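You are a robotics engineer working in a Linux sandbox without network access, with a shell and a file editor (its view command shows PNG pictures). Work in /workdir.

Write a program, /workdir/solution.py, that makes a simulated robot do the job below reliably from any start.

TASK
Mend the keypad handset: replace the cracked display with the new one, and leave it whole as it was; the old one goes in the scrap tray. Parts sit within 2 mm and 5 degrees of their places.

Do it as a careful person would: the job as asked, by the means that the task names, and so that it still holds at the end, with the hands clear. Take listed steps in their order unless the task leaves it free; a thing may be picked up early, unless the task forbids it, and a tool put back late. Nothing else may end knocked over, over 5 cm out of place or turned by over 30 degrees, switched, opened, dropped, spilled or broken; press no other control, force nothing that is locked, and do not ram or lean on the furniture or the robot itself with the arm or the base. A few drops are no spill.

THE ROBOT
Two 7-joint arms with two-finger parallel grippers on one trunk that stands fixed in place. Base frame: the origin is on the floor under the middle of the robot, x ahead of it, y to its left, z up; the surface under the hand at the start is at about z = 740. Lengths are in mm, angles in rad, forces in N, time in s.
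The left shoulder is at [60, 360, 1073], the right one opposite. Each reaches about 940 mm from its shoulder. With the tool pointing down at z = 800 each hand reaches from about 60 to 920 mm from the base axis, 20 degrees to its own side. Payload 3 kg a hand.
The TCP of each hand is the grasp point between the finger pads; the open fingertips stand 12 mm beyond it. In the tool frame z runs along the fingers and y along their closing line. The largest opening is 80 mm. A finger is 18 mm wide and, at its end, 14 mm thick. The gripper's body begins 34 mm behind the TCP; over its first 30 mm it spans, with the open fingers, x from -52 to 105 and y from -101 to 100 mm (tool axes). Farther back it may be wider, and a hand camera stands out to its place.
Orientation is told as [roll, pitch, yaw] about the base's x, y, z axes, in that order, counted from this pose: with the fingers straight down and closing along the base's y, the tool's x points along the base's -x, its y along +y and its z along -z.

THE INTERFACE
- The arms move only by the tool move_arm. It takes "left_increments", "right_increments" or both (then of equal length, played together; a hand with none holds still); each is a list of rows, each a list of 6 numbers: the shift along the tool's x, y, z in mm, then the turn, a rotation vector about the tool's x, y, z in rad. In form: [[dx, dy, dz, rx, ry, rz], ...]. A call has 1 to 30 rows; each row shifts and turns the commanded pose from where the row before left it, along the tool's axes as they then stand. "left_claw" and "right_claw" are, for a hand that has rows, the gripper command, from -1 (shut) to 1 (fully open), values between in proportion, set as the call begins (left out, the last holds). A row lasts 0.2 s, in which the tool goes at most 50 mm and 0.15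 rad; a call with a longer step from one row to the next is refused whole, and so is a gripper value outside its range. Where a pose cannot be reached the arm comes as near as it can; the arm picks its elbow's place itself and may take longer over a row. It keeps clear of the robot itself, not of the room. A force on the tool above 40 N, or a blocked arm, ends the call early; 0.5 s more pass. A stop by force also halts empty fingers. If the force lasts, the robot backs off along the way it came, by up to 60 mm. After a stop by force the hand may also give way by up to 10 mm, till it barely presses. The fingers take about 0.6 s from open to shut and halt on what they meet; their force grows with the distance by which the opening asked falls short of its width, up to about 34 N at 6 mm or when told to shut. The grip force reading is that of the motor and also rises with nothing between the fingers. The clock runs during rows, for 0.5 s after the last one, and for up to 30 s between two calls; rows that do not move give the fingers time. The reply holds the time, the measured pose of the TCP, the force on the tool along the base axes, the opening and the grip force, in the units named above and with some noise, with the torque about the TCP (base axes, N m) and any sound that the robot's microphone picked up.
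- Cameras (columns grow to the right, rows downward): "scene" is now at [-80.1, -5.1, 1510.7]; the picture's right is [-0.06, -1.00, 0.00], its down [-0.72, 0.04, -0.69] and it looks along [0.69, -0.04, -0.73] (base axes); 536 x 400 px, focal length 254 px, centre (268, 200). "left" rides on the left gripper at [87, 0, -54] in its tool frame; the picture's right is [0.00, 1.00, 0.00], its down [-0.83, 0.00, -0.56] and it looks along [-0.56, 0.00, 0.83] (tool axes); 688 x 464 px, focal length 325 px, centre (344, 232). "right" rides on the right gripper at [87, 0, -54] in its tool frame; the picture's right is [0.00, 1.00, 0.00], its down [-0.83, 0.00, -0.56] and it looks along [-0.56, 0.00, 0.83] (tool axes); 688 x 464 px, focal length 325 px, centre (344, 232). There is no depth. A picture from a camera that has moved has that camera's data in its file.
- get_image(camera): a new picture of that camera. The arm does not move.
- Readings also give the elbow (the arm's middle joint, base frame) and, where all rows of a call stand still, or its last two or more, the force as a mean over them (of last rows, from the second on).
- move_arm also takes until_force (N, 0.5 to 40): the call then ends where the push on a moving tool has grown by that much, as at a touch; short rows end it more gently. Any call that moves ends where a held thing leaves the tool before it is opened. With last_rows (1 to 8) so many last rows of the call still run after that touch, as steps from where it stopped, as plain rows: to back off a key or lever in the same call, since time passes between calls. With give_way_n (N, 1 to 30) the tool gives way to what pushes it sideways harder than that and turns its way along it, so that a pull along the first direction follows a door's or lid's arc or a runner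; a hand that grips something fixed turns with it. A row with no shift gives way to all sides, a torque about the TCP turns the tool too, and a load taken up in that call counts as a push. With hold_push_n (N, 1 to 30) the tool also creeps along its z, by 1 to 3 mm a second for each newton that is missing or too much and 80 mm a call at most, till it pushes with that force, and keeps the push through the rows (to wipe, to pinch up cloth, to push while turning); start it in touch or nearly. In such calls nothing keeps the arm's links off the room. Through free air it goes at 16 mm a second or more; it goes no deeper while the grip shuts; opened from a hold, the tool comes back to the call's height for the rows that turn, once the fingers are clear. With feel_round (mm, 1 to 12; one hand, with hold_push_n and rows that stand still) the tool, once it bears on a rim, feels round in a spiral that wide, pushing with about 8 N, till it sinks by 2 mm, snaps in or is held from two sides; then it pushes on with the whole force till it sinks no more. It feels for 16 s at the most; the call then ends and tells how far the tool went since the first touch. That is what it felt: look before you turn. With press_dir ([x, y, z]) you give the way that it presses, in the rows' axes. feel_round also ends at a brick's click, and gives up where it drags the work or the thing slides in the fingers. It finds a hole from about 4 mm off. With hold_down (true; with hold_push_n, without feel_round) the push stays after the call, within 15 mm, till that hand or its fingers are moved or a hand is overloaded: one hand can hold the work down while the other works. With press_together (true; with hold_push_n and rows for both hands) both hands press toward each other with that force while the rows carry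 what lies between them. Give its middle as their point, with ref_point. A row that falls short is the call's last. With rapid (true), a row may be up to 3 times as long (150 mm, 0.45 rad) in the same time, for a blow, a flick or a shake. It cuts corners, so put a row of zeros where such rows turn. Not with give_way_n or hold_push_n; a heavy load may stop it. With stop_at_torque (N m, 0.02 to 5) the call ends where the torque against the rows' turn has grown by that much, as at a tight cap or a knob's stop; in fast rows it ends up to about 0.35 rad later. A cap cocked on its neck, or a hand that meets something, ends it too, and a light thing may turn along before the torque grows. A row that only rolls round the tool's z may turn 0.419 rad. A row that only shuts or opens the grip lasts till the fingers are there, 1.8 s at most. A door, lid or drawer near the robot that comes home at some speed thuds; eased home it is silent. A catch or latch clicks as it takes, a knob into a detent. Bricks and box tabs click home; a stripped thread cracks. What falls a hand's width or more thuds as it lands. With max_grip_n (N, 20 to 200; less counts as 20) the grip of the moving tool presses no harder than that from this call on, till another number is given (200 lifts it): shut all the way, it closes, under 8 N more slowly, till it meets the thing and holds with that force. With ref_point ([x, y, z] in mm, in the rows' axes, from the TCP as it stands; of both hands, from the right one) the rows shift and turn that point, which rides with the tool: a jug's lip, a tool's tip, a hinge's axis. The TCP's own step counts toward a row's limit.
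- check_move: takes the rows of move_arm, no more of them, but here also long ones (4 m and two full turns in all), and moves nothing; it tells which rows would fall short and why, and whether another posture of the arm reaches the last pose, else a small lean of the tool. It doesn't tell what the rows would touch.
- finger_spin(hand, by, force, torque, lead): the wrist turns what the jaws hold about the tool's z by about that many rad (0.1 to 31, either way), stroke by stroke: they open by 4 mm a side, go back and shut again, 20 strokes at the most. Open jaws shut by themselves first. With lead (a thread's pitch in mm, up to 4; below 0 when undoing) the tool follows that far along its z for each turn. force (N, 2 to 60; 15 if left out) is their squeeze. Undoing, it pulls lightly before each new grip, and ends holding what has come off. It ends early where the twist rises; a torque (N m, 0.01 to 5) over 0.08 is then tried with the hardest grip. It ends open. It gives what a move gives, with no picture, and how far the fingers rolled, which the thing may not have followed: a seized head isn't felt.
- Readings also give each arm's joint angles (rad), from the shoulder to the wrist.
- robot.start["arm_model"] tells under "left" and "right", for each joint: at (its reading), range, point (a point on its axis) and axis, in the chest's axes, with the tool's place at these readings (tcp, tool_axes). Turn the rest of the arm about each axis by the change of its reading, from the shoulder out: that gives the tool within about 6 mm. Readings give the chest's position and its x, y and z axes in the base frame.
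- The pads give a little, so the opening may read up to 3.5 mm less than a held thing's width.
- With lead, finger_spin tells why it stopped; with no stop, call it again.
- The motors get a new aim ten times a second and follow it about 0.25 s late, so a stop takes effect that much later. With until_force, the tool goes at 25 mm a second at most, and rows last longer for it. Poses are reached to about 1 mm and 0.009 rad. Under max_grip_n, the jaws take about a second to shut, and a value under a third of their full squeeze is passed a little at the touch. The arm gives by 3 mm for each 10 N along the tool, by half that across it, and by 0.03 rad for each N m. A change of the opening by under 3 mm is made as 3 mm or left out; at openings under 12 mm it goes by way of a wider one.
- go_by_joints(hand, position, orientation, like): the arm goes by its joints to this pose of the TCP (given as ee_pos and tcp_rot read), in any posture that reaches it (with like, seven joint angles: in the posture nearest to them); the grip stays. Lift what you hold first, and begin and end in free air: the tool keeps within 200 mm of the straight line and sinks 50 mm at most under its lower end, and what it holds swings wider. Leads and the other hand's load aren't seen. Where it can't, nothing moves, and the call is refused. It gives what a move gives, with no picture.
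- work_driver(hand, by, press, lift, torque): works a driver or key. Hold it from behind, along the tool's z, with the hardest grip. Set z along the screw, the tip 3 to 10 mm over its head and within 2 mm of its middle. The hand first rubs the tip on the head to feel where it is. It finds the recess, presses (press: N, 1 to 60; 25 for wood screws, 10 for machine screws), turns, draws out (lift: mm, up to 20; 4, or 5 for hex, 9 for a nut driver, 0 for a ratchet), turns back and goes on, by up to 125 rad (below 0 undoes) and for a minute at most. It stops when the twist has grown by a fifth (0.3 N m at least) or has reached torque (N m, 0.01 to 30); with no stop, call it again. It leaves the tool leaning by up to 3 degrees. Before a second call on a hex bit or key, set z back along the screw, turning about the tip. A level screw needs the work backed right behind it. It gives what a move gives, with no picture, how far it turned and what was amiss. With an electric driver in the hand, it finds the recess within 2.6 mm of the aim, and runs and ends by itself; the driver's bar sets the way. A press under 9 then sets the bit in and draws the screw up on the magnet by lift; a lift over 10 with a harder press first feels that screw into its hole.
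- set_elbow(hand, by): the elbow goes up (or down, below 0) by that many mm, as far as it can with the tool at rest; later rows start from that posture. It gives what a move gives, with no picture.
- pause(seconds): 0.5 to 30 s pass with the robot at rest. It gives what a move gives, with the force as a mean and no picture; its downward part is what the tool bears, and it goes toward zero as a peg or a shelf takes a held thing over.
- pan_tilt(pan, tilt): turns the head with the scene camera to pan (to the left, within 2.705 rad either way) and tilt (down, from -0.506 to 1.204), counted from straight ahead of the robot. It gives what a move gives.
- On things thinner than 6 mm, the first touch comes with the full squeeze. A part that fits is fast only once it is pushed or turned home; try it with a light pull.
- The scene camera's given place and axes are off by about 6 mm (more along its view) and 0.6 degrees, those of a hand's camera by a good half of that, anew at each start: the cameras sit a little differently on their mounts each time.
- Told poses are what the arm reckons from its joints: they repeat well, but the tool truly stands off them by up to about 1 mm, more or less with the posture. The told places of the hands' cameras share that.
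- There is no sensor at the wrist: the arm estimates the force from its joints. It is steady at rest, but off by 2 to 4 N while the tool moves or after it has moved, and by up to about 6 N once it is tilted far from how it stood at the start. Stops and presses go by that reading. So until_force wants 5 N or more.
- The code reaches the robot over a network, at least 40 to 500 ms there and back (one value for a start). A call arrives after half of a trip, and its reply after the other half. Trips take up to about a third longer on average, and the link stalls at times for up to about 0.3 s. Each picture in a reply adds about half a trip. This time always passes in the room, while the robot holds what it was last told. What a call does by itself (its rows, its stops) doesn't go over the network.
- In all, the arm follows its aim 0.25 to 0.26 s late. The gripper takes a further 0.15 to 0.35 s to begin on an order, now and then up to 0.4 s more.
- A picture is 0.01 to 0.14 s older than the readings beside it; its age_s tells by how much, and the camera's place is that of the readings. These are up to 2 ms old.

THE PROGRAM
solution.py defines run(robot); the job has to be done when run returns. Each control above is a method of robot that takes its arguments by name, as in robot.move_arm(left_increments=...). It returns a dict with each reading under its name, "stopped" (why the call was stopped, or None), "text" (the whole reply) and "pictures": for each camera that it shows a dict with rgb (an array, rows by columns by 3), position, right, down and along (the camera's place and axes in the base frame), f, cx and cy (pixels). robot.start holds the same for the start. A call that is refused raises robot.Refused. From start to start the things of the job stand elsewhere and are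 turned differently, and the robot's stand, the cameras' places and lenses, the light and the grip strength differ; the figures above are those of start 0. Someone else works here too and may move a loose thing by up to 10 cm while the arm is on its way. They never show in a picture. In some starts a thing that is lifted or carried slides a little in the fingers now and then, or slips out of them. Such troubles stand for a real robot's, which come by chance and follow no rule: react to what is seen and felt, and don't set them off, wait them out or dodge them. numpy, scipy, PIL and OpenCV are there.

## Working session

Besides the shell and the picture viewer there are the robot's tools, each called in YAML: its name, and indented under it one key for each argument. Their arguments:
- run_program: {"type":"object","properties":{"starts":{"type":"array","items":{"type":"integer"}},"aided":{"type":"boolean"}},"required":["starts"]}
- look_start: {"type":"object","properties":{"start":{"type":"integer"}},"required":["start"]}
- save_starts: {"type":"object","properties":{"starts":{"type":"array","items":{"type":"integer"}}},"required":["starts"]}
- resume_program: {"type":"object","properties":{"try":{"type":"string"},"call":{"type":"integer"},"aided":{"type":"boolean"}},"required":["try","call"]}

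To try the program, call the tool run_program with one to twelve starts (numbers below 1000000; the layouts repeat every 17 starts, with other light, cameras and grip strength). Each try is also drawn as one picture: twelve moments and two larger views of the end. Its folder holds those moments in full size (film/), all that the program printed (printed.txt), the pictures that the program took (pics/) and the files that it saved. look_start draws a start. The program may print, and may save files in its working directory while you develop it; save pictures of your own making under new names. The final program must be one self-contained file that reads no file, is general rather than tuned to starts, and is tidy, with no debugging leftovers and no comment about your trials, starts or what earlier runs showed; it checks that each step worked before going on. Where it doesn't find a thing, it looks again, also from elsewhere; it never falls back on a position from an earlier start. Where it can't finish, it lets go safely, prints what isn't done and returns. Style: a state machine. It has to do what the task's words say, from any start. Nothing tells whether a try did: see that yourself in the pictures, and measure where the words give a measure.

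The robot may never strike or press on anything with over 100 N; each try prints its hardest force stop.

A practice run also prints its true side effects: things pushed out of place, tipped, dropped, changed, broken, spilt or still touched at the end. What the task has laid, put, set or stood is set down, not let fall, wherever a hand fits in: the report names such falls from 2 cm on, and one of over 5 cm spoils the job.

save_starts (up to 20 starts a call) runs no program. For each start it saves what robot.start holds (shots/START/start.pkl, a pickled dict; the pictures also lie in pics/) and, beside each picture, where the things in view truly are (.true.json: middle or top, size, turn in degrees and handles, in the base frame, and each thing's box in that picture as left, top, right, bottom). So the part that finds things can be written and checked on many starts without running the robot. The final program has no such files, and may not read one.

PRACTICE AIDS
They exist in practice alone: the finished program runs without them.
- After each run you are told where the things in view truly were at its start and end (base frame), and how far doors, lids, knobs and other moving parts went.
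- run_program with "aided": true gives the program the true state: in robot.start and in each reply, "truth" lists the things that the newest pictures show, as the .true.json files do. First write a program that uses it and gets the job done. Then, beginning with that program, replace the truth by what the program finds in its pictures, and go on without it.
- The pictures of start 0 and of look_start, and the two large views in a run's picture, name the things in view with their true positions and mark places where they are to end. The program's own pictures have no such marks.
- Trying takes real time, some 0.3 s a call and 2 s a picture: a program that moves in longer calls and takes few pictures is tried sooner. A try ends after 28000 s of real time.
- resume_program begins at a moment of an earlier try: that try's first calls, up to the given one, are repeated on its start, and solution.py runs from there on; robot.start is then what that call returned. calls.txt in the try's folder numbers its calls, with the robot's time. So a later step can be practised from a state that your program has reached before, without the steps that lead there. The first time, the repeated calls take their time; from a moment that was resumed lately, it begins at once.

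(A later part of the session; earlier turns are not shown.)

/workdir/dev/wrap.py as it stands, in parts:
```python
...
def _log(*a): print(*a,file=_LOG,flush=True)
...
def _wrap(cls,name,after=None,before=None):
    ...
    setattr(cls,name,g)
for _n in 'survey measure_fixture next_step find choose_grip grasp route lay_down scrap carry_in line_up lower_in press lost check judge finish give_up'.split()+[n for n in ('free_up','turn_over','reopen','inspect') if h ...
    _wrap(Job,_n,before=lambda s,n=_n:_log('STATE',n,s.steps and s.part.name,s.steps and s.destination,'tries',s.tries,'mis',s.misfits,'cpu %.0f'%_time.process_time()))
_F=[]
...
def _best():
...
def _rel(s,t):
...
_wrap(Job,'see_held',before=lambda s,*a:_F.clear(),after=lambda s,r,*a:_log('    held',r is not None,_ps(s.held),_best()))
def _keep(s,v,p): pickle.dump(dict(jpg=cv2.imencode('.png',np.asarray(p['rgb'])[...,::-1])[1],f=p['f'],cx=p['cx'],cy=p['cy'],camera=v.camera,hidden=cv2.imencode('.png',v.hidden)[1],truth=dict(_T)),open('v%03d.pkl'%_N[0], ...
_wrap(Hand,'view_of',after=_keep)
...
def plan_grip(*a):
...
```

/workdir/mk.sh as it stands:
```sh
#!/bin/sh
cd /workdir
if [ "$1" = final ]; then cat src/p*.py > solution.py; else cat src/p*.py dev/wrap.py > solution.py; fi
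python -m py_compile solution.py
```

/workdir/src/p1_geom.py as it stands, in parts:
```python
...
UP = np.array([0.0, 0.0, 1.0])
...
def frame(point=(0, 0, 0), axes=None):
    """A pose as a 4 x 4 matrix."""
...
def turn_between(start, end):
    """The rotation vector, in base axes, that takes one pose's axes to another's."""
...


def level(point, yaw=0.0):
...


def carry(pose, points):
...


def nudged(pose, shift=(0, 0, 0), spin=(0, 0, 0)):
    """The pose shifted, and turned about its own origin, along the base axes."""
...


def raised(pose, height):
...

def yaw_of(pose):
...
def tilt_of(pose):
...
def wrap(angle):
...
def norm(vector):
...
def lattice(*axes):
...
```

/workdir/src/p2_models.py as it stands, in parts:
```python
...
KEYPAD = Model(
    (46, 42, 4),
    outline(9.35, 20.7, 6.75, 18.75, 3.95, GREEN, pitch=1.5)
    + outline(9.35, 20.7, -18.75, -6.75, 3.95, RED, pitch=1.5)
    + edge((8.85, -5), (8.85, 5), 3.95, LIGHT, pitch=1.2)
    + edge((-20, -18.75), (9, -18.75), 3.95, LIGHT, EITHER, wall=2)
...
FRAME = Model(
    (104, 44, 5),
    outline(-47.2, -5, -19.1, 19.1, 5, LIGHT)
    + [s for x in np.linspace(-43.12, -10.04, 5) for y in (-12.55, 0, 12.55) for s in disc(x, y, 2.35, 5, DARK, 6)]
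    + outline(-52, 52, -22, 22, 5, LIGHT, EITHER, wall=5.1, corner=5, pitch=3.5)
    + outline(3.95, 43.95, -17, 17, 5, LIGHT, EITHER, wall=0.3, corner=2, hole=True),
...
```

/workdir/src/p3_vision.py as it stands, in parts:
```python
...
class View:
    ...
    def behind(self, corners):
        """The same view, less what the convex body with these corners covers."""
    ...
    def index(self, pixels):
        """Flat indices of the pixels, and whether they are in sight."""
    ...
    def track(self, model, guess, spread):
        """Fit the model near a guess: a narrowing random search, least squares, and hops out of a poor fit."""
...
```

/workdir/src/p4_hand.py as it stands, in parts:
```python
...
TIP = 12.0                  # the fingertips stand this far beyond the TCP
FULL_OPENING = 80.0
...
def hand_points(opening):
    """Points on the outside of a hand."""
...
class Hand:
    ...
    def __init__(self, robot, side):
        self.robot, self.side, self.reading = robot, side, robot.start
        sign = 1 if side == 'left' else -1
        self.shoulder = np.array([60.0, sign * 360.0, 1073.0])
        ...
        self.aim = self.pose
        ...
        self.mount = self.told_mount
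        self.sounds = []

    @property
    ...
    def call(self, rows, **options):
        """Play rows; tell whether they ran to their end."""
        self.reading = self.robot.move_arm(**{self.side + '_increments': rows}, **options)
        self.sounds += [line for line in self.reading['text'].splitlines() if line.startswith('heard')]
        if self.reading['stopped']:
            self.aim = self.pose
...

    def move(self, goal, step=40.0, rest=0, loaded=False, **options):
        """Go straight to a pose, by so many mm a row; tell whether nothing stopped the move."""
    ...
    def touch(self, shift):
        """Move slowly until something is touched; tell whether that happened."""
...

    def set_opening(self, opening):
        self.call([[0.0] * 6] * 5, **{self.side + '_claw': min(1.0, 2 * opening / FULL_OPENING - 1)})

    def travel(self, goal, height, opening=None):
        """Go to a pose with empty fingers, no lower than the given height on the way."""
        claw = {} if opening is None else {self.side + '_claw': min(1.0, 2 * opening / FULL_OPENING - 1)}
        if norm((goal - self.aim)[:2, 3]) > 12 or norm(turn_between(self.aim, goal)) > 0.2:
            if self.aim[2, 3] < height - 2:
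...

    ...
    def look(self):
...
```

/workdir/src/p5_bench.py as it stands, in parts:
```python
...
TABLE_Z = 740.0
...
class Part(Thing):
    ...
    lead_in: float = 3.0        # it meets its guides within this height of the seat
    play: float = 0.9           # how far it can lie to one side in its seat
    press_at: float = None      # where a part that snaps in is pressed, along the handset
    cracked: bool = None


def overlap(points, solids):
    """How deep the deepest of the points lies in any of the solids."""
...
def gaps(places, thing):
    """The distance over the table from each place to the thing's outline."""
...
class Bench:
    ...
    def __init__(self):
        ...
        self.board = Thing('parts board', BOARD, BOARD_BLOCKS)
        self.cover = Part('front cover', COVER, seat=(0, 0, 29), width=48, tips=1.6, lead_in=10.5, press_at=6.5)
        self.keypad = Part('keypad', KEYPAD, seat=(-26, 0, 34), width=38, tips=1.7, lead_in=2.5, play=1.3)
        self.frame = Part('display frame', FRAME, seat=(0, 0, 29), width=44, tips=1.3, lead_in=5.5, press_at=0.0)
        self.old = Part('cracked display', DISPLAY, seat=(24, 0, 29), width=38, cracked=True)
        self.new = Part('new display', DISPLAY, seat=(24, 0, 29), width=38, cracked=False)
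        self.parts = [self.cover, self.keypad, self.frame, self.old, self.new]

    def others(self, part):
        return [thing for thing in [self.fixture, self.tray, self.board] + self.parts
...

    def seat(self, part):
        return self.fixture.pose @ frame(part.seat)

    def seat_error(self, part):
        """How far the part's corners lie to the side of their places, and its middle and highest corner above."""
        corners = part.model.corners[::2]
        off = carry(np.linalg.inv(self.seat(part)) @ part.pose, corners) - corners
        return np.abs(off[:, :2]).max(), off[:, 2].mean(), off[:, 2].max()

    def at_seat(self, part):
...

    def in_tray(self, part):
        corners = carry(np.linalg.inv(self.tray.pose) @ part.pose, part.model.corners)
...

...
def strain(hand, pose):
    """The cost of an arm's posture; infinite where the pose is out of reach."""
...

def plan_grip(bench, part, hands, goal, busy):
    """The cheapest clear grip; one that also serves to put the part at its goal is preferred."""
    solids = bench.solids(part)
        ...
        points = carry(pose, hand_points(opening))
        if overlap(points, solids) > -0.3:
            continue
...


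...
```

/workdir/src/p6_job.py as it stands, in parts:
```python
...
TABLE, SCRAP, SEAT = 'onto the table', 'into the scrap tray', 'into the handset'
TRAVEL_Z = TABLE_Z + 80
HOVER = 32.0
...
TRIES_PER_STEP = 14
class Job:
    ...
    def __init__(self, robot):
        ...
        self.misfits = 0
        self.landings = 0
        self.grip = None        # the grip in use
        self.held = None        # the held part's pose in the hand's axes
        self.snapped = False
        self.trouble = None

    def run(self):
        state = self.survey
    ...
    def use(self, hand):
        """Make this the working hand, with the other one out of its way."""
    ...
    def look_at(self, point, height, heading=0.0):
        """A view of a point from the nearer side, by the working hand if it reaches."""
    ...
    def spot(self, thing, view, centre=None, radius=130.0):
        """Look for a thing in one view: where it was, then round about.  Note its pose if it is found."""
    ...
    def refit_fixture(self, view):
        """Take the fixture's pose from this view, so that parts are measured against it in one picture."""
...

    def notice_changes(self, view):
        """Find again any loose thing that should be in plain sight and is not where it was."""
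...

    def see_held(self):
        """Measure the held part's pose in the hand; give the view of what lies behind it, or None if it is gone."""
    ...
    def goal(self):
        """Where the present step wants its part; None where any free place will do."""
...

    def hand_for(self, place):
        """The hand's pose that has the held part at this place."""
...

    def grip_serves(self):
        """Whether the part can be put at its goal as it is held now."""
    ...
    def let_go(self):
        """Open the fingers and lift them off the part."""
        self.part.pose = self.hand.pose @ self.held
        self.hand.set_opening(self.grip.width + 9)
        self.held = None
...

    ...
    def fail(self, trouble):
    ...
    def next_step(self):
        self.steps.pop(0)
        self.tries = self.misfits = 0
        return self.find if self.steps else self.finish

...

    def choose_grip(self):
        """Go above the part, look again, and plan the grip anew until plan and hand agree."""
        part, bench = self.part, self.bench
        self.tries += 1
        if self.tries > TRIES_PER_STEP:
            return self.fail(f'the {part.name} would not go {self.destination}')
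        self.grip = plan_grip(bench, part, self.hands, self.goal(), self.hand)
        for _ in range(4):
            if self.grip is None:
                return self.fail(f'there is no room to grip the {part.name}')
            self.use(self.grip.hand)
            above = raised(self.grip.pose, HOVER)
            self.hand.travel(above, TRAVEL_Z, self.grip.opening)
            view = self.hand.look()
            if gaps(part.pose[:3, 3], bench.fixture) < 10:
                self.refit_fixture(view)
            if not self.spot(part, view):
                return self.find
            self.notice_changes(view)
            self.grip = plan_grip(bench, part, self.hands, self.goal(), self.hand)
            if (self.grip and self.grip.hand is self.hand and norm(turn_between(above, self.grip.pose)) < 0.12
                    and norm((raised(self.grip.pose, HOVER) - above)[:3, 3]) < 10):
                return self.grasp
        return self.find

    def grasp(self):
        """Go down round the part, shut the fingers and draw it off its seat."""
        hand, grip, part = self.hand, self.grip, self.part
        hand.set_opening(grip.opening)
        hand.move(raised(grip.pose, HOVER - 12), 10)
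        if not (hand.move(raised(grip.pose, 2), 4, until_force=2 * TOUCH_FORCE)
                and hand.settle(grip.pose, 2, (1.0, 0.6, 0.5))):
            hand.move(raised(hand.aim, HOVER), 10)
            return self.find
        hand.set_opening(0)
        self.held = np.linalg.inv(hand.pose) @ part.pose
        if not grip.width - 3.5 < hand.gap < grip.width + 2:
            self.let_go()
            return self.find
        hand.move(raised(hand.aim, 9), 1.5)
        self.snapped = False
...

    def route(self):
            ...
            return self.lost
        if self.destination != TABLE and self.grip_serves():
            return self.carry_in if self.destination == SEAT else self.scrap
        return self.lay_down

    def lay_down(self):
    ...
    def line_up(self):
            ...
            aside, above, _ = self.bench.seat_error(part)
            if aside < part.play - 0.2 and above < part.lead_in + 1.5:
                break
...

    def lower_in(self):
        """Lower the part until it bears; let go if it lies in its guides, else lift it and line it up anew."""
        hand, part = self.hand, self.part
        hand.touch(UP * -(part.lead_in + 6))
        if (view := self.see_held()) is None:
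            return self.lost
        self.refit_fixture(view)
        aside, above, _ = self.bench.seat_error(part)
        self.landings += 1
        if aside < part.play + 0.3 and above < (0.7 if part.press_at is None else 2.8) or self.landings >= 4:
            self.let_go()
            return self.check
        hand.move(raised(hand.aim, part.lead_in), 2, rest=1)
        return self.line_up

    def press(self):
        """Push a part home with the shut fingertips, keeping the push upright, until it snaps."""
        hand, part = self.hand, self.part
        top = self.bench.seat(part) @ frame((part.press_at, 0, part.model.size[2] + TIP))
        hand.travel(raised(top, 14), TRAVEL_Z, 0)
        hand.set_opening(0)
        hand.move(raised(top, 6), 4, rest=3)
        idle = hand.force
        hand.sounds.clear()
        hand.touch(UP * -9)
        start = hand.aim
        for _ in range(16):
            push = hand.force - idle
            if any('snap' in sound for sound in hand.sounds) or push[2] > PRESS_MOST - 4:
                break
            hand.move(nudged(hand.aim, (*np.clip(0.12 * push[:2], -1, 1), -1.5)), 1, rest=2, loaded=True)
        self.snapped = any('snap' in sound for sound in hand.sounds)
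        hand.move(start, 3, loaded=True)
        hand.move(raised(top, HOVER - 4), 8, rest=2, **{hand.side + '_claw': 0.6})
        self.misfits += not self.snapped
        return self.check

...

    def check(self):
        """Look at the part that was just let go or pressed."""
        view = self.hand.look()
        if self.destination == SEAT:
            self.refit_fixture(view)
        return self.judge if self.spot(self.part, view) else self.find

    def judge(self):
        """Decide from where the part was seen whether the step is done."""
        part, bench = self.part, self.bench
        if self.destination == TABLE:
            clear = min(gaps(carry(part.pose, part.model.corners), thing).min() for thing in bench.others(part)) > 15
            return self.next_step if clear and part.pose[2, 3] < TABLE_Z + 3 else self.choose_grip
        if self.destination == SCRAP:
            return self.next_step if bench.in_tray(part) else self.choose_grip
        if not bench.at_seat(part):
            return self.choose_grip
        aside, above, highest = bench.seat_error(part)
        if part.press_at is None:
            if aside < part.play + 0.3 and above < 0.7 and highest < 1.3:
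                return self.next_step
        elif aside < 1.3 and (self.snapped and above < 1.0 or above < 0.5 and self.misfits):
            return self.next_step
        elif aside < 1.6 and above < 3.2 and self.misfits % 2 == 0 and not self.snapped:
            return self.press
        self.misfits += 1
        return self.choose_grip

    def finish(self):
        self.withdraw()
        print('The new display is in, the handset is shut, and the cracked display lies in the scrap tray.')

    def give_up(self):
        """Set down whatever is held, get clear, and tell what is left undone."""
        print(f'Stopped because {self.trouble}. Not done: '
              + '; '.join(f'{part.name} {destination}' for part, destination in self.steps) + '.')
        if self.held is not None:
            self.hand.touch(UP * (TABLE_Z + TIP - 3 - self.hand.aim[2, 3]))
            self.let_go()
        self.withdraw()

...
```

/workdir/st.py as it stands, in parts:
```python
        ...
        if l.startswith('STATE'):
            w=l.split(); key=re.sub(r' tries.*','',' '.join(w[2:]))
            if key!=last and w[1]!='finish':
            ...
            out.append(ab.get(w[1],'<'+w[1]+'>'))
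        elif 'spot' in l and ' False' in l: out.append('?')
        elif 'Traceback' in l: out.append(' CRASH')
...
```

```bash
cd /workdir; python - <<'E'
p='src/p4_hand.py'; s=open(p).read()
s=s.replace('''    def set_opening(self, opening):
        self.call([[0.0] * 6] * 5, **{self.side + '_claw': min(1.0, 2 * opening / FULL_OPENING - 1)})
''','''    def rub(self):
        """Bear down lightly and go once round a small square, so that a part on an edge drops in."""
        corners = [(0, 0, 2), (1, 0, 2), (1, 1, 2), (-1, 1, 2), (-1, -1, 2), (1, -1, 2), (1, 0, 2), (0, 0, 2)]
        way = np.repeat(np.array([(0, 0, 0)] + corners) * (1.2, 1.2, 1), 3, axis=0)[2:]
        if self.call([[*step, 0, 0, 0] for step in np.diff(way, axis=0).tolist()]):
            self.aim = self.aim @ frame(UP * -2)

    def claw(self, opening):
        return {} if opening is None else {self.side + '_claw': float(min(1, 2 * opening / FULL_OPENING - 1))}

    def set_opening(self, opening):
        self.call([[0.0] * 6] * 5, **self.claw(opening))
''')
s=s.replace('''        claw = {} if opening is None else {self.side + '_claw': min(1.0, 2 * opening / FULL_OPENING - 1)}
''','''        claw = self.claw(opening)
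''')
open(p,'w').write(s)

p='src/p5_bench.py'; s=open(p).read()
s=s.replace('''        self.parts = [self.cover, self.keypad, self.frame, self.old, self.new]
''','''        self.parts = [self.cover, self.keypad, self.frame, self.old, self.new]
        self.frame_offset = np.eye(4)       # where the frame lies within its play
''')
s=s.replace('''    def seat(self, part):
        return self.fixture.pose @ frame(part.seat)
''','''    def seat(self, part):
        """A part's place in the handset; keypad and cover take theirs from the frame."""
        offset = self.frame_offset if part in (self.keypad, self.cover) else np.eye(4)
        return self.fixture.pose @ offset @ frame(part.seat)

    def note_frame_offset(self):
        offset = np.linalg.inv(self.seat(self.frame)) @ self.frame.pose
        self.frame_offset = level(offset[:3, 3] * (1, 1, 0), yaw_of(offset))
''')
s=s.replace('''    def in_tray(self, part):''','''    def is_home(self, part):
        """Whether the part was seen all the way down in its seat."""
        aside, above, highest = self.seat_error(part)
        return aside < part.play and above < 0.7 and highest < 1.4

    def on_fixture(self, part):
        return gaps(carry(part.pose, part.model.corners), self.fixture).min() < 5

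    def in_tray(self, part):''')
s=s.replace('''    play: float = 0.9           # how far it can lie to one side in its seat
''','''    play: float = 1.3           # how far its corners can lie to one side in its seat
''')
s=s.replace("width=48, tips=1.6, lead_in=10.5, press_at=6.5)","width=48, tips=1.6, lead_in=10.5, play=2.2,\n                          press_at=6.5)")
s=s.replace("tips=1.7, lead_in=2.5, play=1.3)","tips=1.7, lead_in=2.5, play=1.5)")
s=s.replace("tips=1.3, lead_in=5.5, press_at=0.0)","tips=1.3, lead_in=5.5, play=2.0,\n                          press_at=0.0)")
s=s.replace('''def plan_grip(bench, part, hands, goal, busy):
    """The cheapest clear grip; one that also serves to put the part at its goal is preferred."""''','''def plan_grip(bench, part, hands, goal, busy, clearance=0.3):
    """The cheapest clear grip; one that also serves to put the part at its goal is preferred."""''')
s=s.replace("if overlap(points, solids) > -0.3:","if overlap(points, solids) > -clearance:")
s=s.rstrip()+'''


def plan_drag(bench, part, hands):
    """The hand, its pose on top of the part, and the shift that draws the part farthest into the open."""
    tips = carry(part.pose, (part.press_at or 0, 0, part.model.size[2]))
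    outline_points = carry(part.pose, lattice(np.linspace(-0.5, 0.5, 9), np.linspace(-0.5, 0.5, 5), [0]) * part.model.size)
    solids = bench.solids(part)
    best, most = None, -math.inf
    for angle in np.arange(24) * math.tau / 24:
        shift = 45 * np.array([math.cos(angle), math.sin(angle), 0])
        room = sum(min(30, *(gaps(outline_points + share * shift, thing).min() for thing in bench.others(part)))
                   - 3 * max(0, overlap(outline_points + share * shift + UP, solids[1:])) for share in (0.1, 0.3, 0.6, 1))
        for hand, heading in itertools.product(hands, (0, -0.6, 0.6, -1.3, 1.3)):
            pose = level(tips + UP * TIP, heading)
            worth = (room - 5 * math.cos(angle) - strain(hand, pose) - strain(hand, nudged(pose, shift))
                     - 20 * max(0, overlap(carry(raised(pose, 1), hand_points(0)), solids)))
            if worth > most:
                best, most = (hand, pose, shift), worth
    return best


'''
open(p,'w').write(s)

p='src/p6_job.py'; s=open(p).read()
s=s.replace('''        self.snapped = False
        self.trouble = None
''','''        self.snapped = False
        self.in_doubt = False   # whether the parts in the handset may have been disturbed
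        self.trouble = None
''')
s=s.replace('''        """Open the fingers and lift them off the part."""
        self.part.pose = self.hand.pose @ self.held
''','''        """Ease the fingers off the part, so that they do not flick it, then open and lift them."""
        self.part.pose = self.hand.pose @ self.held
        self.hand.set_opening(max(self.grip.width, self.hand.gap) + 1)
''')
s=s.replace("self.hand.set_opening(self.grip.width + 9)","self.hand.set_opening(self.hand.gap + 8)")

# choose_grip
i=s.index("    def choose_grip(self)"); j=s.index("    def grasp(self)")
s=s[:i]+'''    def choose_grip(self):
        """Go above the part, look again, and plan the grip anew until plan and hand agree."""
        part, bench = self.part, self.bench
        self.tries += 1
        if self.tries > TRIES_PER_STEP:
            return self.fail(f'the {part.name} would not go {self.destination}')
        for looks in range(4):
            self.grip = self.best_grip()
            if self.grip is None:
                return self.drag
            above = raised(self.grip.pose, HOVER)
            there = (self.grip.hand is self.hand and norm(turn_between(self.hand.aim, above)) < 0.12
                     and norm((self.hand.aim - above)[:3, 3]) < 10)
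            if looks and there:
                break
            self.use(self.grip.hand)
            self.hand.travel(above, TRAVEL_Z, self.grip.opening)
            if looks < 3:
                view = self.hand.look()
                if bench.on_fixture(part):
                    self.refit_fixture(view)
                if not self.spot(part, view):
                    return self.find
                self.notice_changes(view)
        return self.grasp

    def best_grip(self):
        """The grip to use; None where the part had better be drawn into the open first."""
        part, bench = self.part, self.bench
        grip = plan_grip(bench, part, self.hands, self.goal(), self.hand)
        on_table = carry(part.pose, part.model.corners)[:, 2].min() < TABLE_Z + 12
        if on_table and self.drags < 3 and not bench.in_tray(part):
            return grip if grip and tilt_of(part.pose) < 0.25 and self.misses < 2 else None
        return grip or plan_grip(bench, part, self.hands, self.goal(), self.hand, -1.5)

    def drag(self):
        """Draw the part into the open with the shut fingertips on its top."""
        self.drags += 1
        self.misses = 0
        plan = plan_drag(self.bench, self.part, self.hands)
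        if plan is None:
            return self.fail(f'the {self.part.name} is out of reach')
        hand, pose, shift = plan
        self.use(hand)
        hand.travel(raised(pose, HOVER), TRAVEL_Z, 0)
        hand.set_opening(0)
        hand.move(raised(pose, 16), 8, rest=2)
        if hand.touch(UP * -22):
            hand.move(nudged(hand.aim, shift), 2.5, hold_push_n=6)
        hand.move(raised(hand.aim, HOVER), 6)
        return self.find

'''+s[j:]
s=s.replace("        self.tries = self.misfits = 0\n        return self.find if","        self.tries = self.misfits = self.misses = self.drags = 0\n        return self.find if")
s=s.replace("        self.landings = 0\n        self.grip = None","        self.misses = 0\n        self.drags = 0\n        self.landings = 0\n        self.grip = None")
s=s.replace('''        hand.set_opening(grip.opening)
        hand.move(raised(grip.pose, HOVER - 12), 10)
''','''        self.misses += 1
        hand.set_opening(grip.opening)
        hand.move(raised(grip.pose, HOVER - 12), 10)
''')
s=s.replace('''        self.snapped = False
        return self.route
''','''        self.snapped, self.misses = False, 0
        return self.route
''')
s=s.replace('''        if self.destination != TABLE and self.grip_serves():
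            return self.carry_in if self.destination == SEAT else self.scrap
        return self.lay_down
''','''        if self.destination == SCRAP and self.grip_serves():
            return self.scrap
        if self.destination == SEAT and self.grip_serves() and not self.in_doubt:
            return self.carry_in
        return self.lay_down
''')
s=s.replace("if aside < part.play - 0.2 and above < part.lead_in + 1.5:","if aside < 0.6 and above < part.lead_in + 1.5:")
i=s.index("    def lower_in(self)"); j=s.index("    def press(self)")
s=s[:i]+'''    def lower_in(self):
        """Lower the part until it bears, and rub it in; let go if it lies in its guides, else line it up anew."""
        hand, part = self.hand, self.part
        self.landings += 1
        for rubbed in (False, True):
            if rubbed:
                hand.rub()
            hand.touch(UP * -(part.lead_in + 6))
            if (view := self.see_held()) is None:
                return self.lost
            self.refit_fixture(view)
            aside, above, _ = self.bench.seat_error(part)
            if aside < part.play and above < (2.2 if part.press_at is not None or rubbed and aside < 0.5 else 0.7):
                self.let_go()
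                return self.check
            if aside > 2:
                break
        if self.landings == 3 and above < 2.5:
            self.let_go()
            return self.check
        hand.move(raised(hand.aim, part.lead_in), 2, rest=1)
        if self.landings < 3:
            return self.line_up
        self.in_doubt = self.holds_others()
        return self.lay_down

'''+s[j:]
s=s.replace("**{hand.side + '_claw': 0.6})","**hand.claw(64))")
s=s.replace('''        self.held = None
        hand.move(raised(hand.aim, 25), 12)
''','''        self.held = None
        self.in_doubt |= self.holds_others() and gaps(self.part.pose[:3, 3], self.bench.fixture) < 80
        hand.move(raised(hand.aim, 25), 12)
''')
i=s.index("    def check(self)"); j=s.index("    def finish(self)")
s=s[:i]+'''    def check(self):
        """Look at the part that was just let go or pressed."""
        part, bench = self.part, self.bench
        view = self.hand.look()
        if bench.on_fixture(part):
            self.refit_fixture(view)
        if not self.spot(part, view):
            return self.find
        if part is bench.frame and bench.at_seat(part):
            bench.note_frame_offset()
        elif part is bench.keypad and bench.at_seat(part):
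            self.measure_frame(view)
        return self.judge

    def judge(self):
        """Decide from where the part was seen whether the step is done."""
        part, bench = self.part, self.bench
        if self.destination == TABLE:
            clear = min(gaps(carry(part.pose, part.model.corners), thing).min() for thing in bench.others(part)) > 15
            return self.next_step if clear and part.pose[2, 3] < TABLE_Z + 3 else self.choose_grip
        if self.destination == SCRAP:
            return self.next_step if bench.in_tray(part) else self.choose_grip
        if not bench.at_seat(part):
            return self.inspect if self.in_doubt and not bench.on_fixture(part) else self.choose_grip
        aside, above, _ = bench.seat_error(part)
        if bench.is_home(part) and (part.press_at is None or self.snapped or self.misfits):
            return self.next_step
        if part.press_at is not None and aside < part.play and above < 3.2 and not self.pressed:
            return self.press
        self.misfits += 1
        self.in_doubt |= self.holds_others() and self.misfits % 2 == 0
        return self.choose_grip

    def inspect(self):
        """See whether the parts already put in still lie as they should; if not, go back to that step."""
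        bench = self.bench
        self.in_doubt = False
        view = self.look_at(bench.fixture.pose[:3, 3], 95)
        self.refit_fixture(view)
        if self.part is bench.frame:
            faulty = None if self.spot(bench.new, view) and bench.is_home(bench.new) else bench.new
        elif self.part is bench.cover and not self.spot(bench.keypad, view):
            faulty = bench.keypad
        elif not self.measure_frame(view):
            faulty = bench.frame
        else:
            faulty = None if self.part is bench.keypad or bench.is_home(bench.keypad) else bench.keypad
        if faulty is None:
            return self.choose_grip
        self.reopenings += 1
        if self.reopenings > 4:
            return self.fail(f'the {faulty.name} does not stay in its seat')
        order = [bench.new, bench.frame, bench.keypad, bench.cover]
        lifted = order[order.index(faulty) + 1:order.index(self.part)]
        self.steps = [self.steps[0]] + [(part, TABLE) for part in lifted] \\
            + [(part, SEAT) for part in order[order.index(faulty):]]
        return self.next_step

'''+s[j:]
s=s.replace("        self.landings = 0\n        self.grip = None","        self.landings = 0\n        self.reopenings = 0\n        self.grip = None")
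s=s.replace("        self.snapped = False\n        self.in_doubt","        self.pressed = self.snapped = False\n        self.in_doubt")
s=s.replace("self.snapped, self.misses = False, 0","self.pressed = self.snapped = False\n        self.misses = 0")
s=s.replace('''        self.snapped = any('snap' in sound for sound in hand.sounds)
''','''        self.pressed, self.snapped = True, any('snap' in sound for sound in hand.sounds)
''')
s=s.replace("        self.misfits += not self.snapped\n","")
s=s.replace("(part.press_at is None or self.snapped or self.misfits)","(part.press_at is None or self.pressed)")
s=s.replace("self.tries = self.misfits = self.misses = self.drags = 0\n","self.tries = self.misfits = self.misses = self.drags = 0\n        self.pressed = self.snapped = self.in_doubt = False\n")
s=s.replace('''    def notice_changes(self, view):''','''    def measure_frame(self, view):
        """Note where the frame lies in its seat, under the keypad too; tell whether it is home."""
        bench = self.bench
        if bench.at_seat(bench.keypad):
            view = view.behind(carry(bench.keypad.pose, KEYPAD.corners))
        fit = view.track(FRAME, bench.seat(bench.frame) @ bench.frame_offset, (0.7, 0.7, 0.7, 0.01, 0.01, 0.015))
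        if fit.match < 0.55:
            return False
        bench.frame.pose = fit.pose
        bench.note_frame_offset()
        return bench.is_home(bench.frame)

    def notice_changes(self, view):''')
s=s.replace('''    def hand_for(self, place):''','''    def holds_others(self):
        """Whether the present part goes in on top of others that were put in before."""
        return self.destination == SEAT and self.part is not self.bench.new

    def hand_for(self, place):''')
open(p,'w').write(s)
p='dev/wrap.py'; s=open(p).read()
s=s.replace("('free_up','turn_over','reopen','inspect')","('drag','turn_over','inspect')")
s=s.replace("def _keep(","_wrap(Job,'measure_frame',before=lambda s,*a:_F.clear(),after=lambda s,r,*a:_log('    frame',r,_best(),_rel(s,s.bench.frame)))\ndef _keep(")
open(p,'w').write(s)
E
sed -i "s/elif 'spot' in l and ' False' in l: out.append('?')/elif 'spot' in l and ' False' in l: out.append('?')\n        elif '      mv' in l and l.split()[2]=='24' and '{' not in l and 'lower_in' in cur: out.append('r')/; s/w=l.split(); key=/cur=l; w=l.split(); key=/" st.py; ./mk.sh; grep -n "snapped" src/p6_job.py
```

```text
29:        self.pressed = self.snapped = False
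251:        self.pressed = self.snapped = self.in_doubt = False
335:        self.pressed = self.snapped = False
460:        self.pressed, self.snapped = True, any('snap' in sound for sound in hand.sounds)
```

```bash
cd /workdir; python - <<'E'
p='src/p4_hand.py'; s=open(p).read()
s=s.replace("        self.sounds = []\n","        self.heard_snap = False\n")
s=s.replace("        self.sounds += [line for line in self.reading['text'].splitlines() if line.startswith('heard')]\n",
"        self.heard_snap |= any(line.startswith('heard') and 'snap' in line for line in self.reading['text'].splitlines())\n")
open(p,'w').write(s)
p='src/p6_job.py'; s=open(p).read()
s=s.replace("        self.pressed = self.snapped = self.in_doubt = False\n","        self.in_doubt = False\n")
s=s.replace("        hand.sounds.clear()\n","        hand.heard_snap = False\n")
s=s.replace("if any('snap' in sound for sound in hand.sounds) or push","if hand.heard_snap or push")
s=s.replace("True, any('snap' in sound for sound in hand.sounds)","True, hand.heard_snap")
s=s.replace("(part.press_at is None or self.pressed)","(part.press_at is None or self.snapped or self.pressed and above < 0.45)")
open(p,'w').write(s)
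E
./mk.sh
```

```text
(no output)
```

run_program:
  starts: [1,4,7,8,9,10,11,12]
  aided: true

```text
start 1: the program ran to its end; ended at 418 s after 265 calls; force stops 0; side effects: none; picture: runs/014_start1/film.png
truly, at the start (base frame, mm): new display middle [583.0, -180.0, 756.0], turned -105.0 degrees; keypad middle [588.0, -35.0, 776.0], turned -90.0 degrees; phone body middle [614.0, -35.0, 767.0], turned -90.0 degrees; display frame middle [614.0, -35.0, 772.0], turned -90.0 degrees; front cover middle [614.0, -35.0, 773.0], turned -90.0 degrees; cracked display middle [638.0, -35.0, 771.0], turned -90.0 degrees; scrap tray top [599.0, 235.0, 744.0], turned -90.0 degrees; scrap tray middle [599.0, 235.0, 753.0], turned -90.0 degrees; red parts board middle [583.0, -180.0, 747.0], turned -105.0 degrees; leaflet middle [855.0, -120.0, 873.0], turned -106.0 degrees
truly, at the end (base frame, mm): new display middle [638.0, -35.0, 771.0], turned -90.0 degrees; keypad middle [588.0, -35.0, 776.0], turned -90.0 degrees; phone body middle [614.0, -35.0, 767.0], turned -90.0 degrees; display frame middle [614.0, -35.0, 772.0], turned -90.0 degrees; front cover middle [614.0, -35.0, 773.0], turned -90.0 degrees; cracked display middle [600.0, 233.0, 746.0], turned -90.0 degrees; scrap tray top [599.0, 235.0, 744.0], turned -90.0 degrees; scrap tray middle [599.0, 235.0, 753.0], turned -90.0 degrees
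The keypad slipped out of the fingers.
The new display is in, the handset is shut, and the cracked display lies in the scrap tray.

start 4: the program ran to its end; ended at 678 s after 472 calls; force stops 0; side effects: none; picture: runs/014_start4/film.png
truly, at the start (base frame, mm): new display middle [617.0, -211.0, 756.0], turned -61.0 degrees; keypad middle [638.0, -85.0, 776.0], turned -90.0 degrees; phone body middle [664.0, -85.0, 767.0], turned -90.0 degrees; display frame middle [664.0, -85.0, 772.0], turned -90.0 degrees; front cover middle [664.0, -85.0, 773.0], turned -90.0 degrees; cracked display middle [688.0, -85.0, 771.0], turned -90.0 degrees; scrap tray top [649.0, 185.0, 744.0], turned -90.0 degrees; red parts board middle [617.0, -211.0, 747.0], turned -61.0 degrees; scrap tray middle [649.0, 185.0, 753.0], turned -90.0 degrees
truly, at the end (base frame, mm): new display middle [688.0, -85.0, 771.0], turned -90.0 degrees; keypad middle [638.0, -84.0, 776.0], turned -91.0 degrees; phone body middle [664.0, -85.0, 767.0], turned -90.0 degrees; display frame middle [664.0, -85.0, 772.0], turned -92.0 degrees; front cover middle [664.0, -85.0, 773.0], turned -91.0 degrees; cracked display middle [653.0, 186.0, 746.0], turned -89.0 degrees; scrap tray top [649.0, 185.0, 744.0], turned -90.0 degrees
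The new display is in, the handset is shut, and the cracked display lies in the scrap tray.

start 7: the program ran to its end; ended at 386 s after 272 calls; force stops 0; side effects: none; picture: runs/014_start7/film.png
truly, at the start (base frame, mm): new display middle [574.0, 1.0, 756.0], turned -69.0 degrees; keypad middle [688.0, 65.0, 776.0], turned -90.0 degrees; phone body middle [714.0, 65.0, 767.0], turned -90.0 degrees; display frame middle [714.0, 65.0, 772.0], turned -90.0 degrees; front cover middle [714.0, 65.0, 773.0], turned -90.0 degrees; cracked display middle [738.0, 65.0, 771.0], turned -90.0 degrees; scrap tray top [699.0, 335.0, 744.0], turned -90.0 degrees; red parts board middle [574.0, 1.0, 747.0], turned -69.0 degrees; scrap tray middle [699.0, 335.0, 753.0], turned -90.0 degrees
truly, at the end (base frame, mm): new display middle [738.0, 65.0, 771.0], turned -90.0 degrees; keypad middle [688.0, 65.0, 776.0], turned -90.0 degrees; phone body middle [714.0, 65.0, 767.0], turned -90.0 degrees; display frame middle [714.0, 65.0, 772.0], turned -90.0 degrees; front cover middle [714.0, 65.0, 773.0], turned -90.0 degrees; cracked display middle [701.0, 334.0, 746.0], turned -90.0 degrees; scrap tray top [699.0, 335.0, 744.0], turned -90.0 degrees
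The display frame slipped out of the fingers.
The display frame slipped out of the fingers.
The new display is in, the handset is shut, and the cracked display lies in the scrap tray.

start 8: the program ran to its end; ended at 361 s after 264 calls; force stops 0; side effects: none; picture: runs/014_start8/film.png
truly, at the start (base frame, mm): new display middle [554.0, -249.0, 756.0], turned -118.0 degrees; keypad middle [638.0, -135.0, 776.0], turned -90.0 degrees; phone body middle [664.0, -135.0, 767.0], turned -90.0 degrees; display frame middle [664.0, -135.0, 772.0], turned -90.0 degrees; front cover middle [664.0, -135.0, 773.0], turned -90.0 degrees; cracked display middle [688.0, -135.0, 771.0], turned -90.0 degrees; scrap tray top [649.0, 135.0, 744.0], turned -90.0 degrees; red parts board middle [554.0, -249.0, 747.0], turned -118.0 degrees; scrap tray middle [649.0, 135.0, 753.0], turned -90.0 degrees; leaflet middle [886.0, -94.0, 873.0], turned -86.0 degrees
truly, at the end (base frame, mm): new display middle [688.0, -135.0, 771.0], turned -90.0 degrees; keypad middle [638.0, -135.0, 776.0], turned -90.0 degrees; phone body middle [664.0, -135.0, 767.0], turned -90.0 degrees; display frame middle [664.0, -135.0, 772.0], turned -90.0 degrees; front cover middle [664.0, -135.0, 773.0], turned -90.0 degrees; cracked display middle [650.0, 133.0, 746.0], turned -90.0 degrees; scrap tray top [649.0, 135.0, 744.0], turned -90.0 degrees; red parts board middle [554.0, -249.0, 747.0], turned -118.0 degrees
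The new display is in, the handset is shut, and the cracked display lies in the scrap tray.

start 9: the program ran to its end; ended at 352 s after 241 calls; force stops 0; side effects: none; picture: runs/014_start9/film.png
truly, at the start (base frame, mm): new display middle [671.0, -251.0, 756.0], turned -69.0 degrees; keypad middle [688.0, -35.0, 776.0], turned -90.0 degrees; phone body middle [714.0, -35.0, 767.0], turned -90.0 degrees; display frame middle [714.0, -35.0, 772.0], turned -90.0 degrees; front cover middle [714.0, -35.0, 773.0], turned -90.0 degrees; cracked display middle [738.0, -35.0, 771.0], turned -90.0 degrees; scrap tray top [699.0, 235.0, 744.0], turned -90.0 degrees; scrap tray middle [699.0, 235.0, 753.0], turned -90.0 degrees; red parts board middle [671.0, -251.0, 747.0], turned -69.0 degrees
truly, at the end (base frame, mm): new display middle [738.0, -35.0, 771.0], turned -90.0 degrees; keypad middle [688.0, -36.0, 776.0], turned -89.0 degrees; phone body middle [714.0, -35.0, 767.0], turned -90.0 degrees; display frame middle [714.0, -35.0, 772.0], turned -89.0 degrees; front cover middle [714.0, -35.0, 773.0], turned -89.0 degrees; cracked display middle [701.0, 234.0, 746.0], turned -90.0 degrees; scrap tray top [699.0, 235.0, 744.0], turned -90.0 degrees
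The new display is in, the handset is shut, and the cracked display lies in the scrap tray.

start 10: the program ran to its end; ended at 425 s after 249 calls; force stops 0; side effects: none; picture: runs/014_start10/film.png
truly, at the start (base frame, mm): new display middle [673.0, -260.0, 756.0], turned -54.0 degrees; keypad middle [688.0, -35.0, 776.0], turned -90.0 degrees; phone body middle [714.0, -35.0, 767.0], turned -90.0 degrees; display frame middle [714.0, -35.0, 772.0], turned -90.0 degrees; front cover middle [714.0, -35.0, 773.0], turned -90.0 degrees; cracked display middle [738.0, -35.0, 771.0], turned -90.0 degrees; scrap tray top [699.0, 235.0, 744.0], turned -90.0 degrees; red parts board middle [673.0, -260.0, 747.0], turned -54.0 degrees; scrap tray middle [699.0, 235.0, 753.0], turned -90.0 degrees
truly, at the end (base frame, mm): new display middle [738.0, -35.0, 771.0], turned -90.0 degrees; keypad middle [688.0, -35.0, 776.0], turned -90.0 degrees; phone body middle [714.0, -35.0, 767.0], turned -90.0 degrees; display frame middle [714.0, -35.0, 772.0], turned -90.0 degrees; front cover middle [714.0, -35.0, 773.0], turned -91.0 degrees; cracked display middle [702.0, 234.0, 746.0], turned -90.0 degrees; scrap tray top [699.0, 235.0, 744.0], turned -90.0 degrees
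The new display is in, the handset is shut, and the cracked display lies in the scrap tray.

start 11: the program ran to its end; ended at 429 s after 259 calls; force stops 0; side effects: none; picture: runs/014_start11/film.png
truly, at the start (base frame, mm): new display middle [681.0, -314.0, 756.0], turned -107.0 degrees; keypad middle [738.0, -85.0, 776.0], turned -90.0 degrees; phone body middle [764.0, -85.0, 767.0], turned -90.0 degrees; display frame middle [764.0, -85.0, 772.0], turned -90.0 degrees; front cover middle [764.0, -85.0, 773.0], turned -90.0 degrees; cracked display middle [788.0, -85.0, 771.0], turned -90.0 degrees; scrap tray top [749.0, 185.0, 744.0], turned -90.0 degrees; scrap tray middle [749.0, 185.0, 753.0], turned -90.0 degrees; red parts board middle [681.0, -314.0, 747.0], turned -107.0 degrees
truly, at the end (base frame, mm): new display middle [788.0, -85.0, 771.0], turned -90.0 degrees; keypad middle [738.0, -85.0, 776.0], turned -90.0 degrees; phone body middle [764.0, -85.0, 767.0], turned -90.0 degrees; front cover middle [764.0, -85.0, 773.0], turned -90.0 degrees; cracked display middle [752.0, 185.0, 746.0], turned -90.0 degrees; scrap tray top [750.0, 185.0, 744.0], turned -90.0 degrees
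The new display is in, the handset is shut, and the cracked display lies in the scrap tray.

start 12: the program ran to its end; ended at 349 s after 244 calls; force stops 0; side effects: none; picture: runs/014_start12/film.png
truly, at the start (base frame, mm): new display middle [792.0, -151.0, 756.0], turned -99.0 degrees; keypad middle [738.0, 15.0, 776.0], turned -90.0 degrees; phone body middle [764.0, 15.0, 767.0], turned -90.0 degrees; display frame middle [764.0, 15.0, 772.0], turned -90.0 degrees; front cover middle [764.0, 15.0, 773.0], turned -90.0 degrees; cracked display middle [788.0, 15.0, 771.0], turned -90.0 degrees; scrap tray top [749.0, 285.0, 744.0], turned -90.0 degrees; scrap tray middle [749.0, 285.0, 753.0], turned -90.0 degrees; red parts board middle [792.0, -151.0, 747.0], turned -99.0 degrees
truly, at the end (base frame, mm): new display middle [788.0, 15.0, 771.0], turned -90.0 degrees; keypad middle [738.0, 15.0, 776.0], turned -90.0 degrees; phone body middle [764.0, 15.0, 767.0], turned -90.0 degrees; display frame middle [764.0, 15.0, 772.0], turned -90.0 degrees; front cover middle [764.0, 15.0, 773.0], turned -90.0 degrees; cracked display middle [751.0, 285.0, 746.0], turned -89.0 degrees; scrap tray top [749.0, 285.0, 744.0], turned -90.0 degrees
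The display frame slipped out of the fingers.
The new display is in, the handset is shut, and the cracked display lies in the scrap tray.
```

```bash
cd /workdir; python st.py 014
```

```text
014_start1 t 417.9  | cov:cGT | key:fcGT | frm:fcGT | old:fcGS | new:fcGlv | frm:fcGlvP | key:fcG!LOSTfcGT<inspect>cGlv | cov:fcGlvP DONE
014_start4 t 678.4  | cov:cGT | key:fcGT | frm:fcGT | old:fcGS | new:fcGlvr | frm:fcGlvP | key:fcGlvcGlvcGT<inspect>cGlvcGlvrlvrcGT<inspect>cGlvcGlvrlvrcGT<inspect>cGlv | cov:fcGlvP DONE
014_start7 t 385.5  | cov:cGT | key:fcGT | frm:fcGT!LOSTfc<drag>fc<drag>f | old:fcGS | new:fcGlvr | frm:fcG!LOSTf<inspect>cGlvP | key:fcGlv | cov:fcGlvrP DONE
014_start8 t 360.9  | cov:cGT | key:fcGT | frm:fcGT | old:fcGS | new:fcGlv | frm:fcGlvP | key:fcGlvcGlvrlvr | cov:fcGlvP DONE
014_start9 t 352.4  | cov:cGT | key:fcGT | frm:fcGT | old:fcGS | new:fcGlv | frm:fcGlvP | key:fcGlv | cov:fcGlvP DONE
014_start10 t 425.0  | cov:cGT | key:fcGT | frm:fcGT | old:fcGS | new:fcGTcGlv | frm:fcGlvP | key:fcGlv | cov:fcGlvrP DONE
014_start11 t 429.2  | cov:cGT | key:fcGT | frm:fcGT | old:fcGTcGS | new:fcGlvr | frm:fcGlvP | key:fcGlv | cov:fcGlvP DONE
014_start12 t 349.1  | cov:cGT | key:fcGT | frm:fcGT!LOSTf | old:fcGS | new:fcGlvr | frm:fcGlvP | key:fcGlv | cov:fcGlvrP DONE
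```

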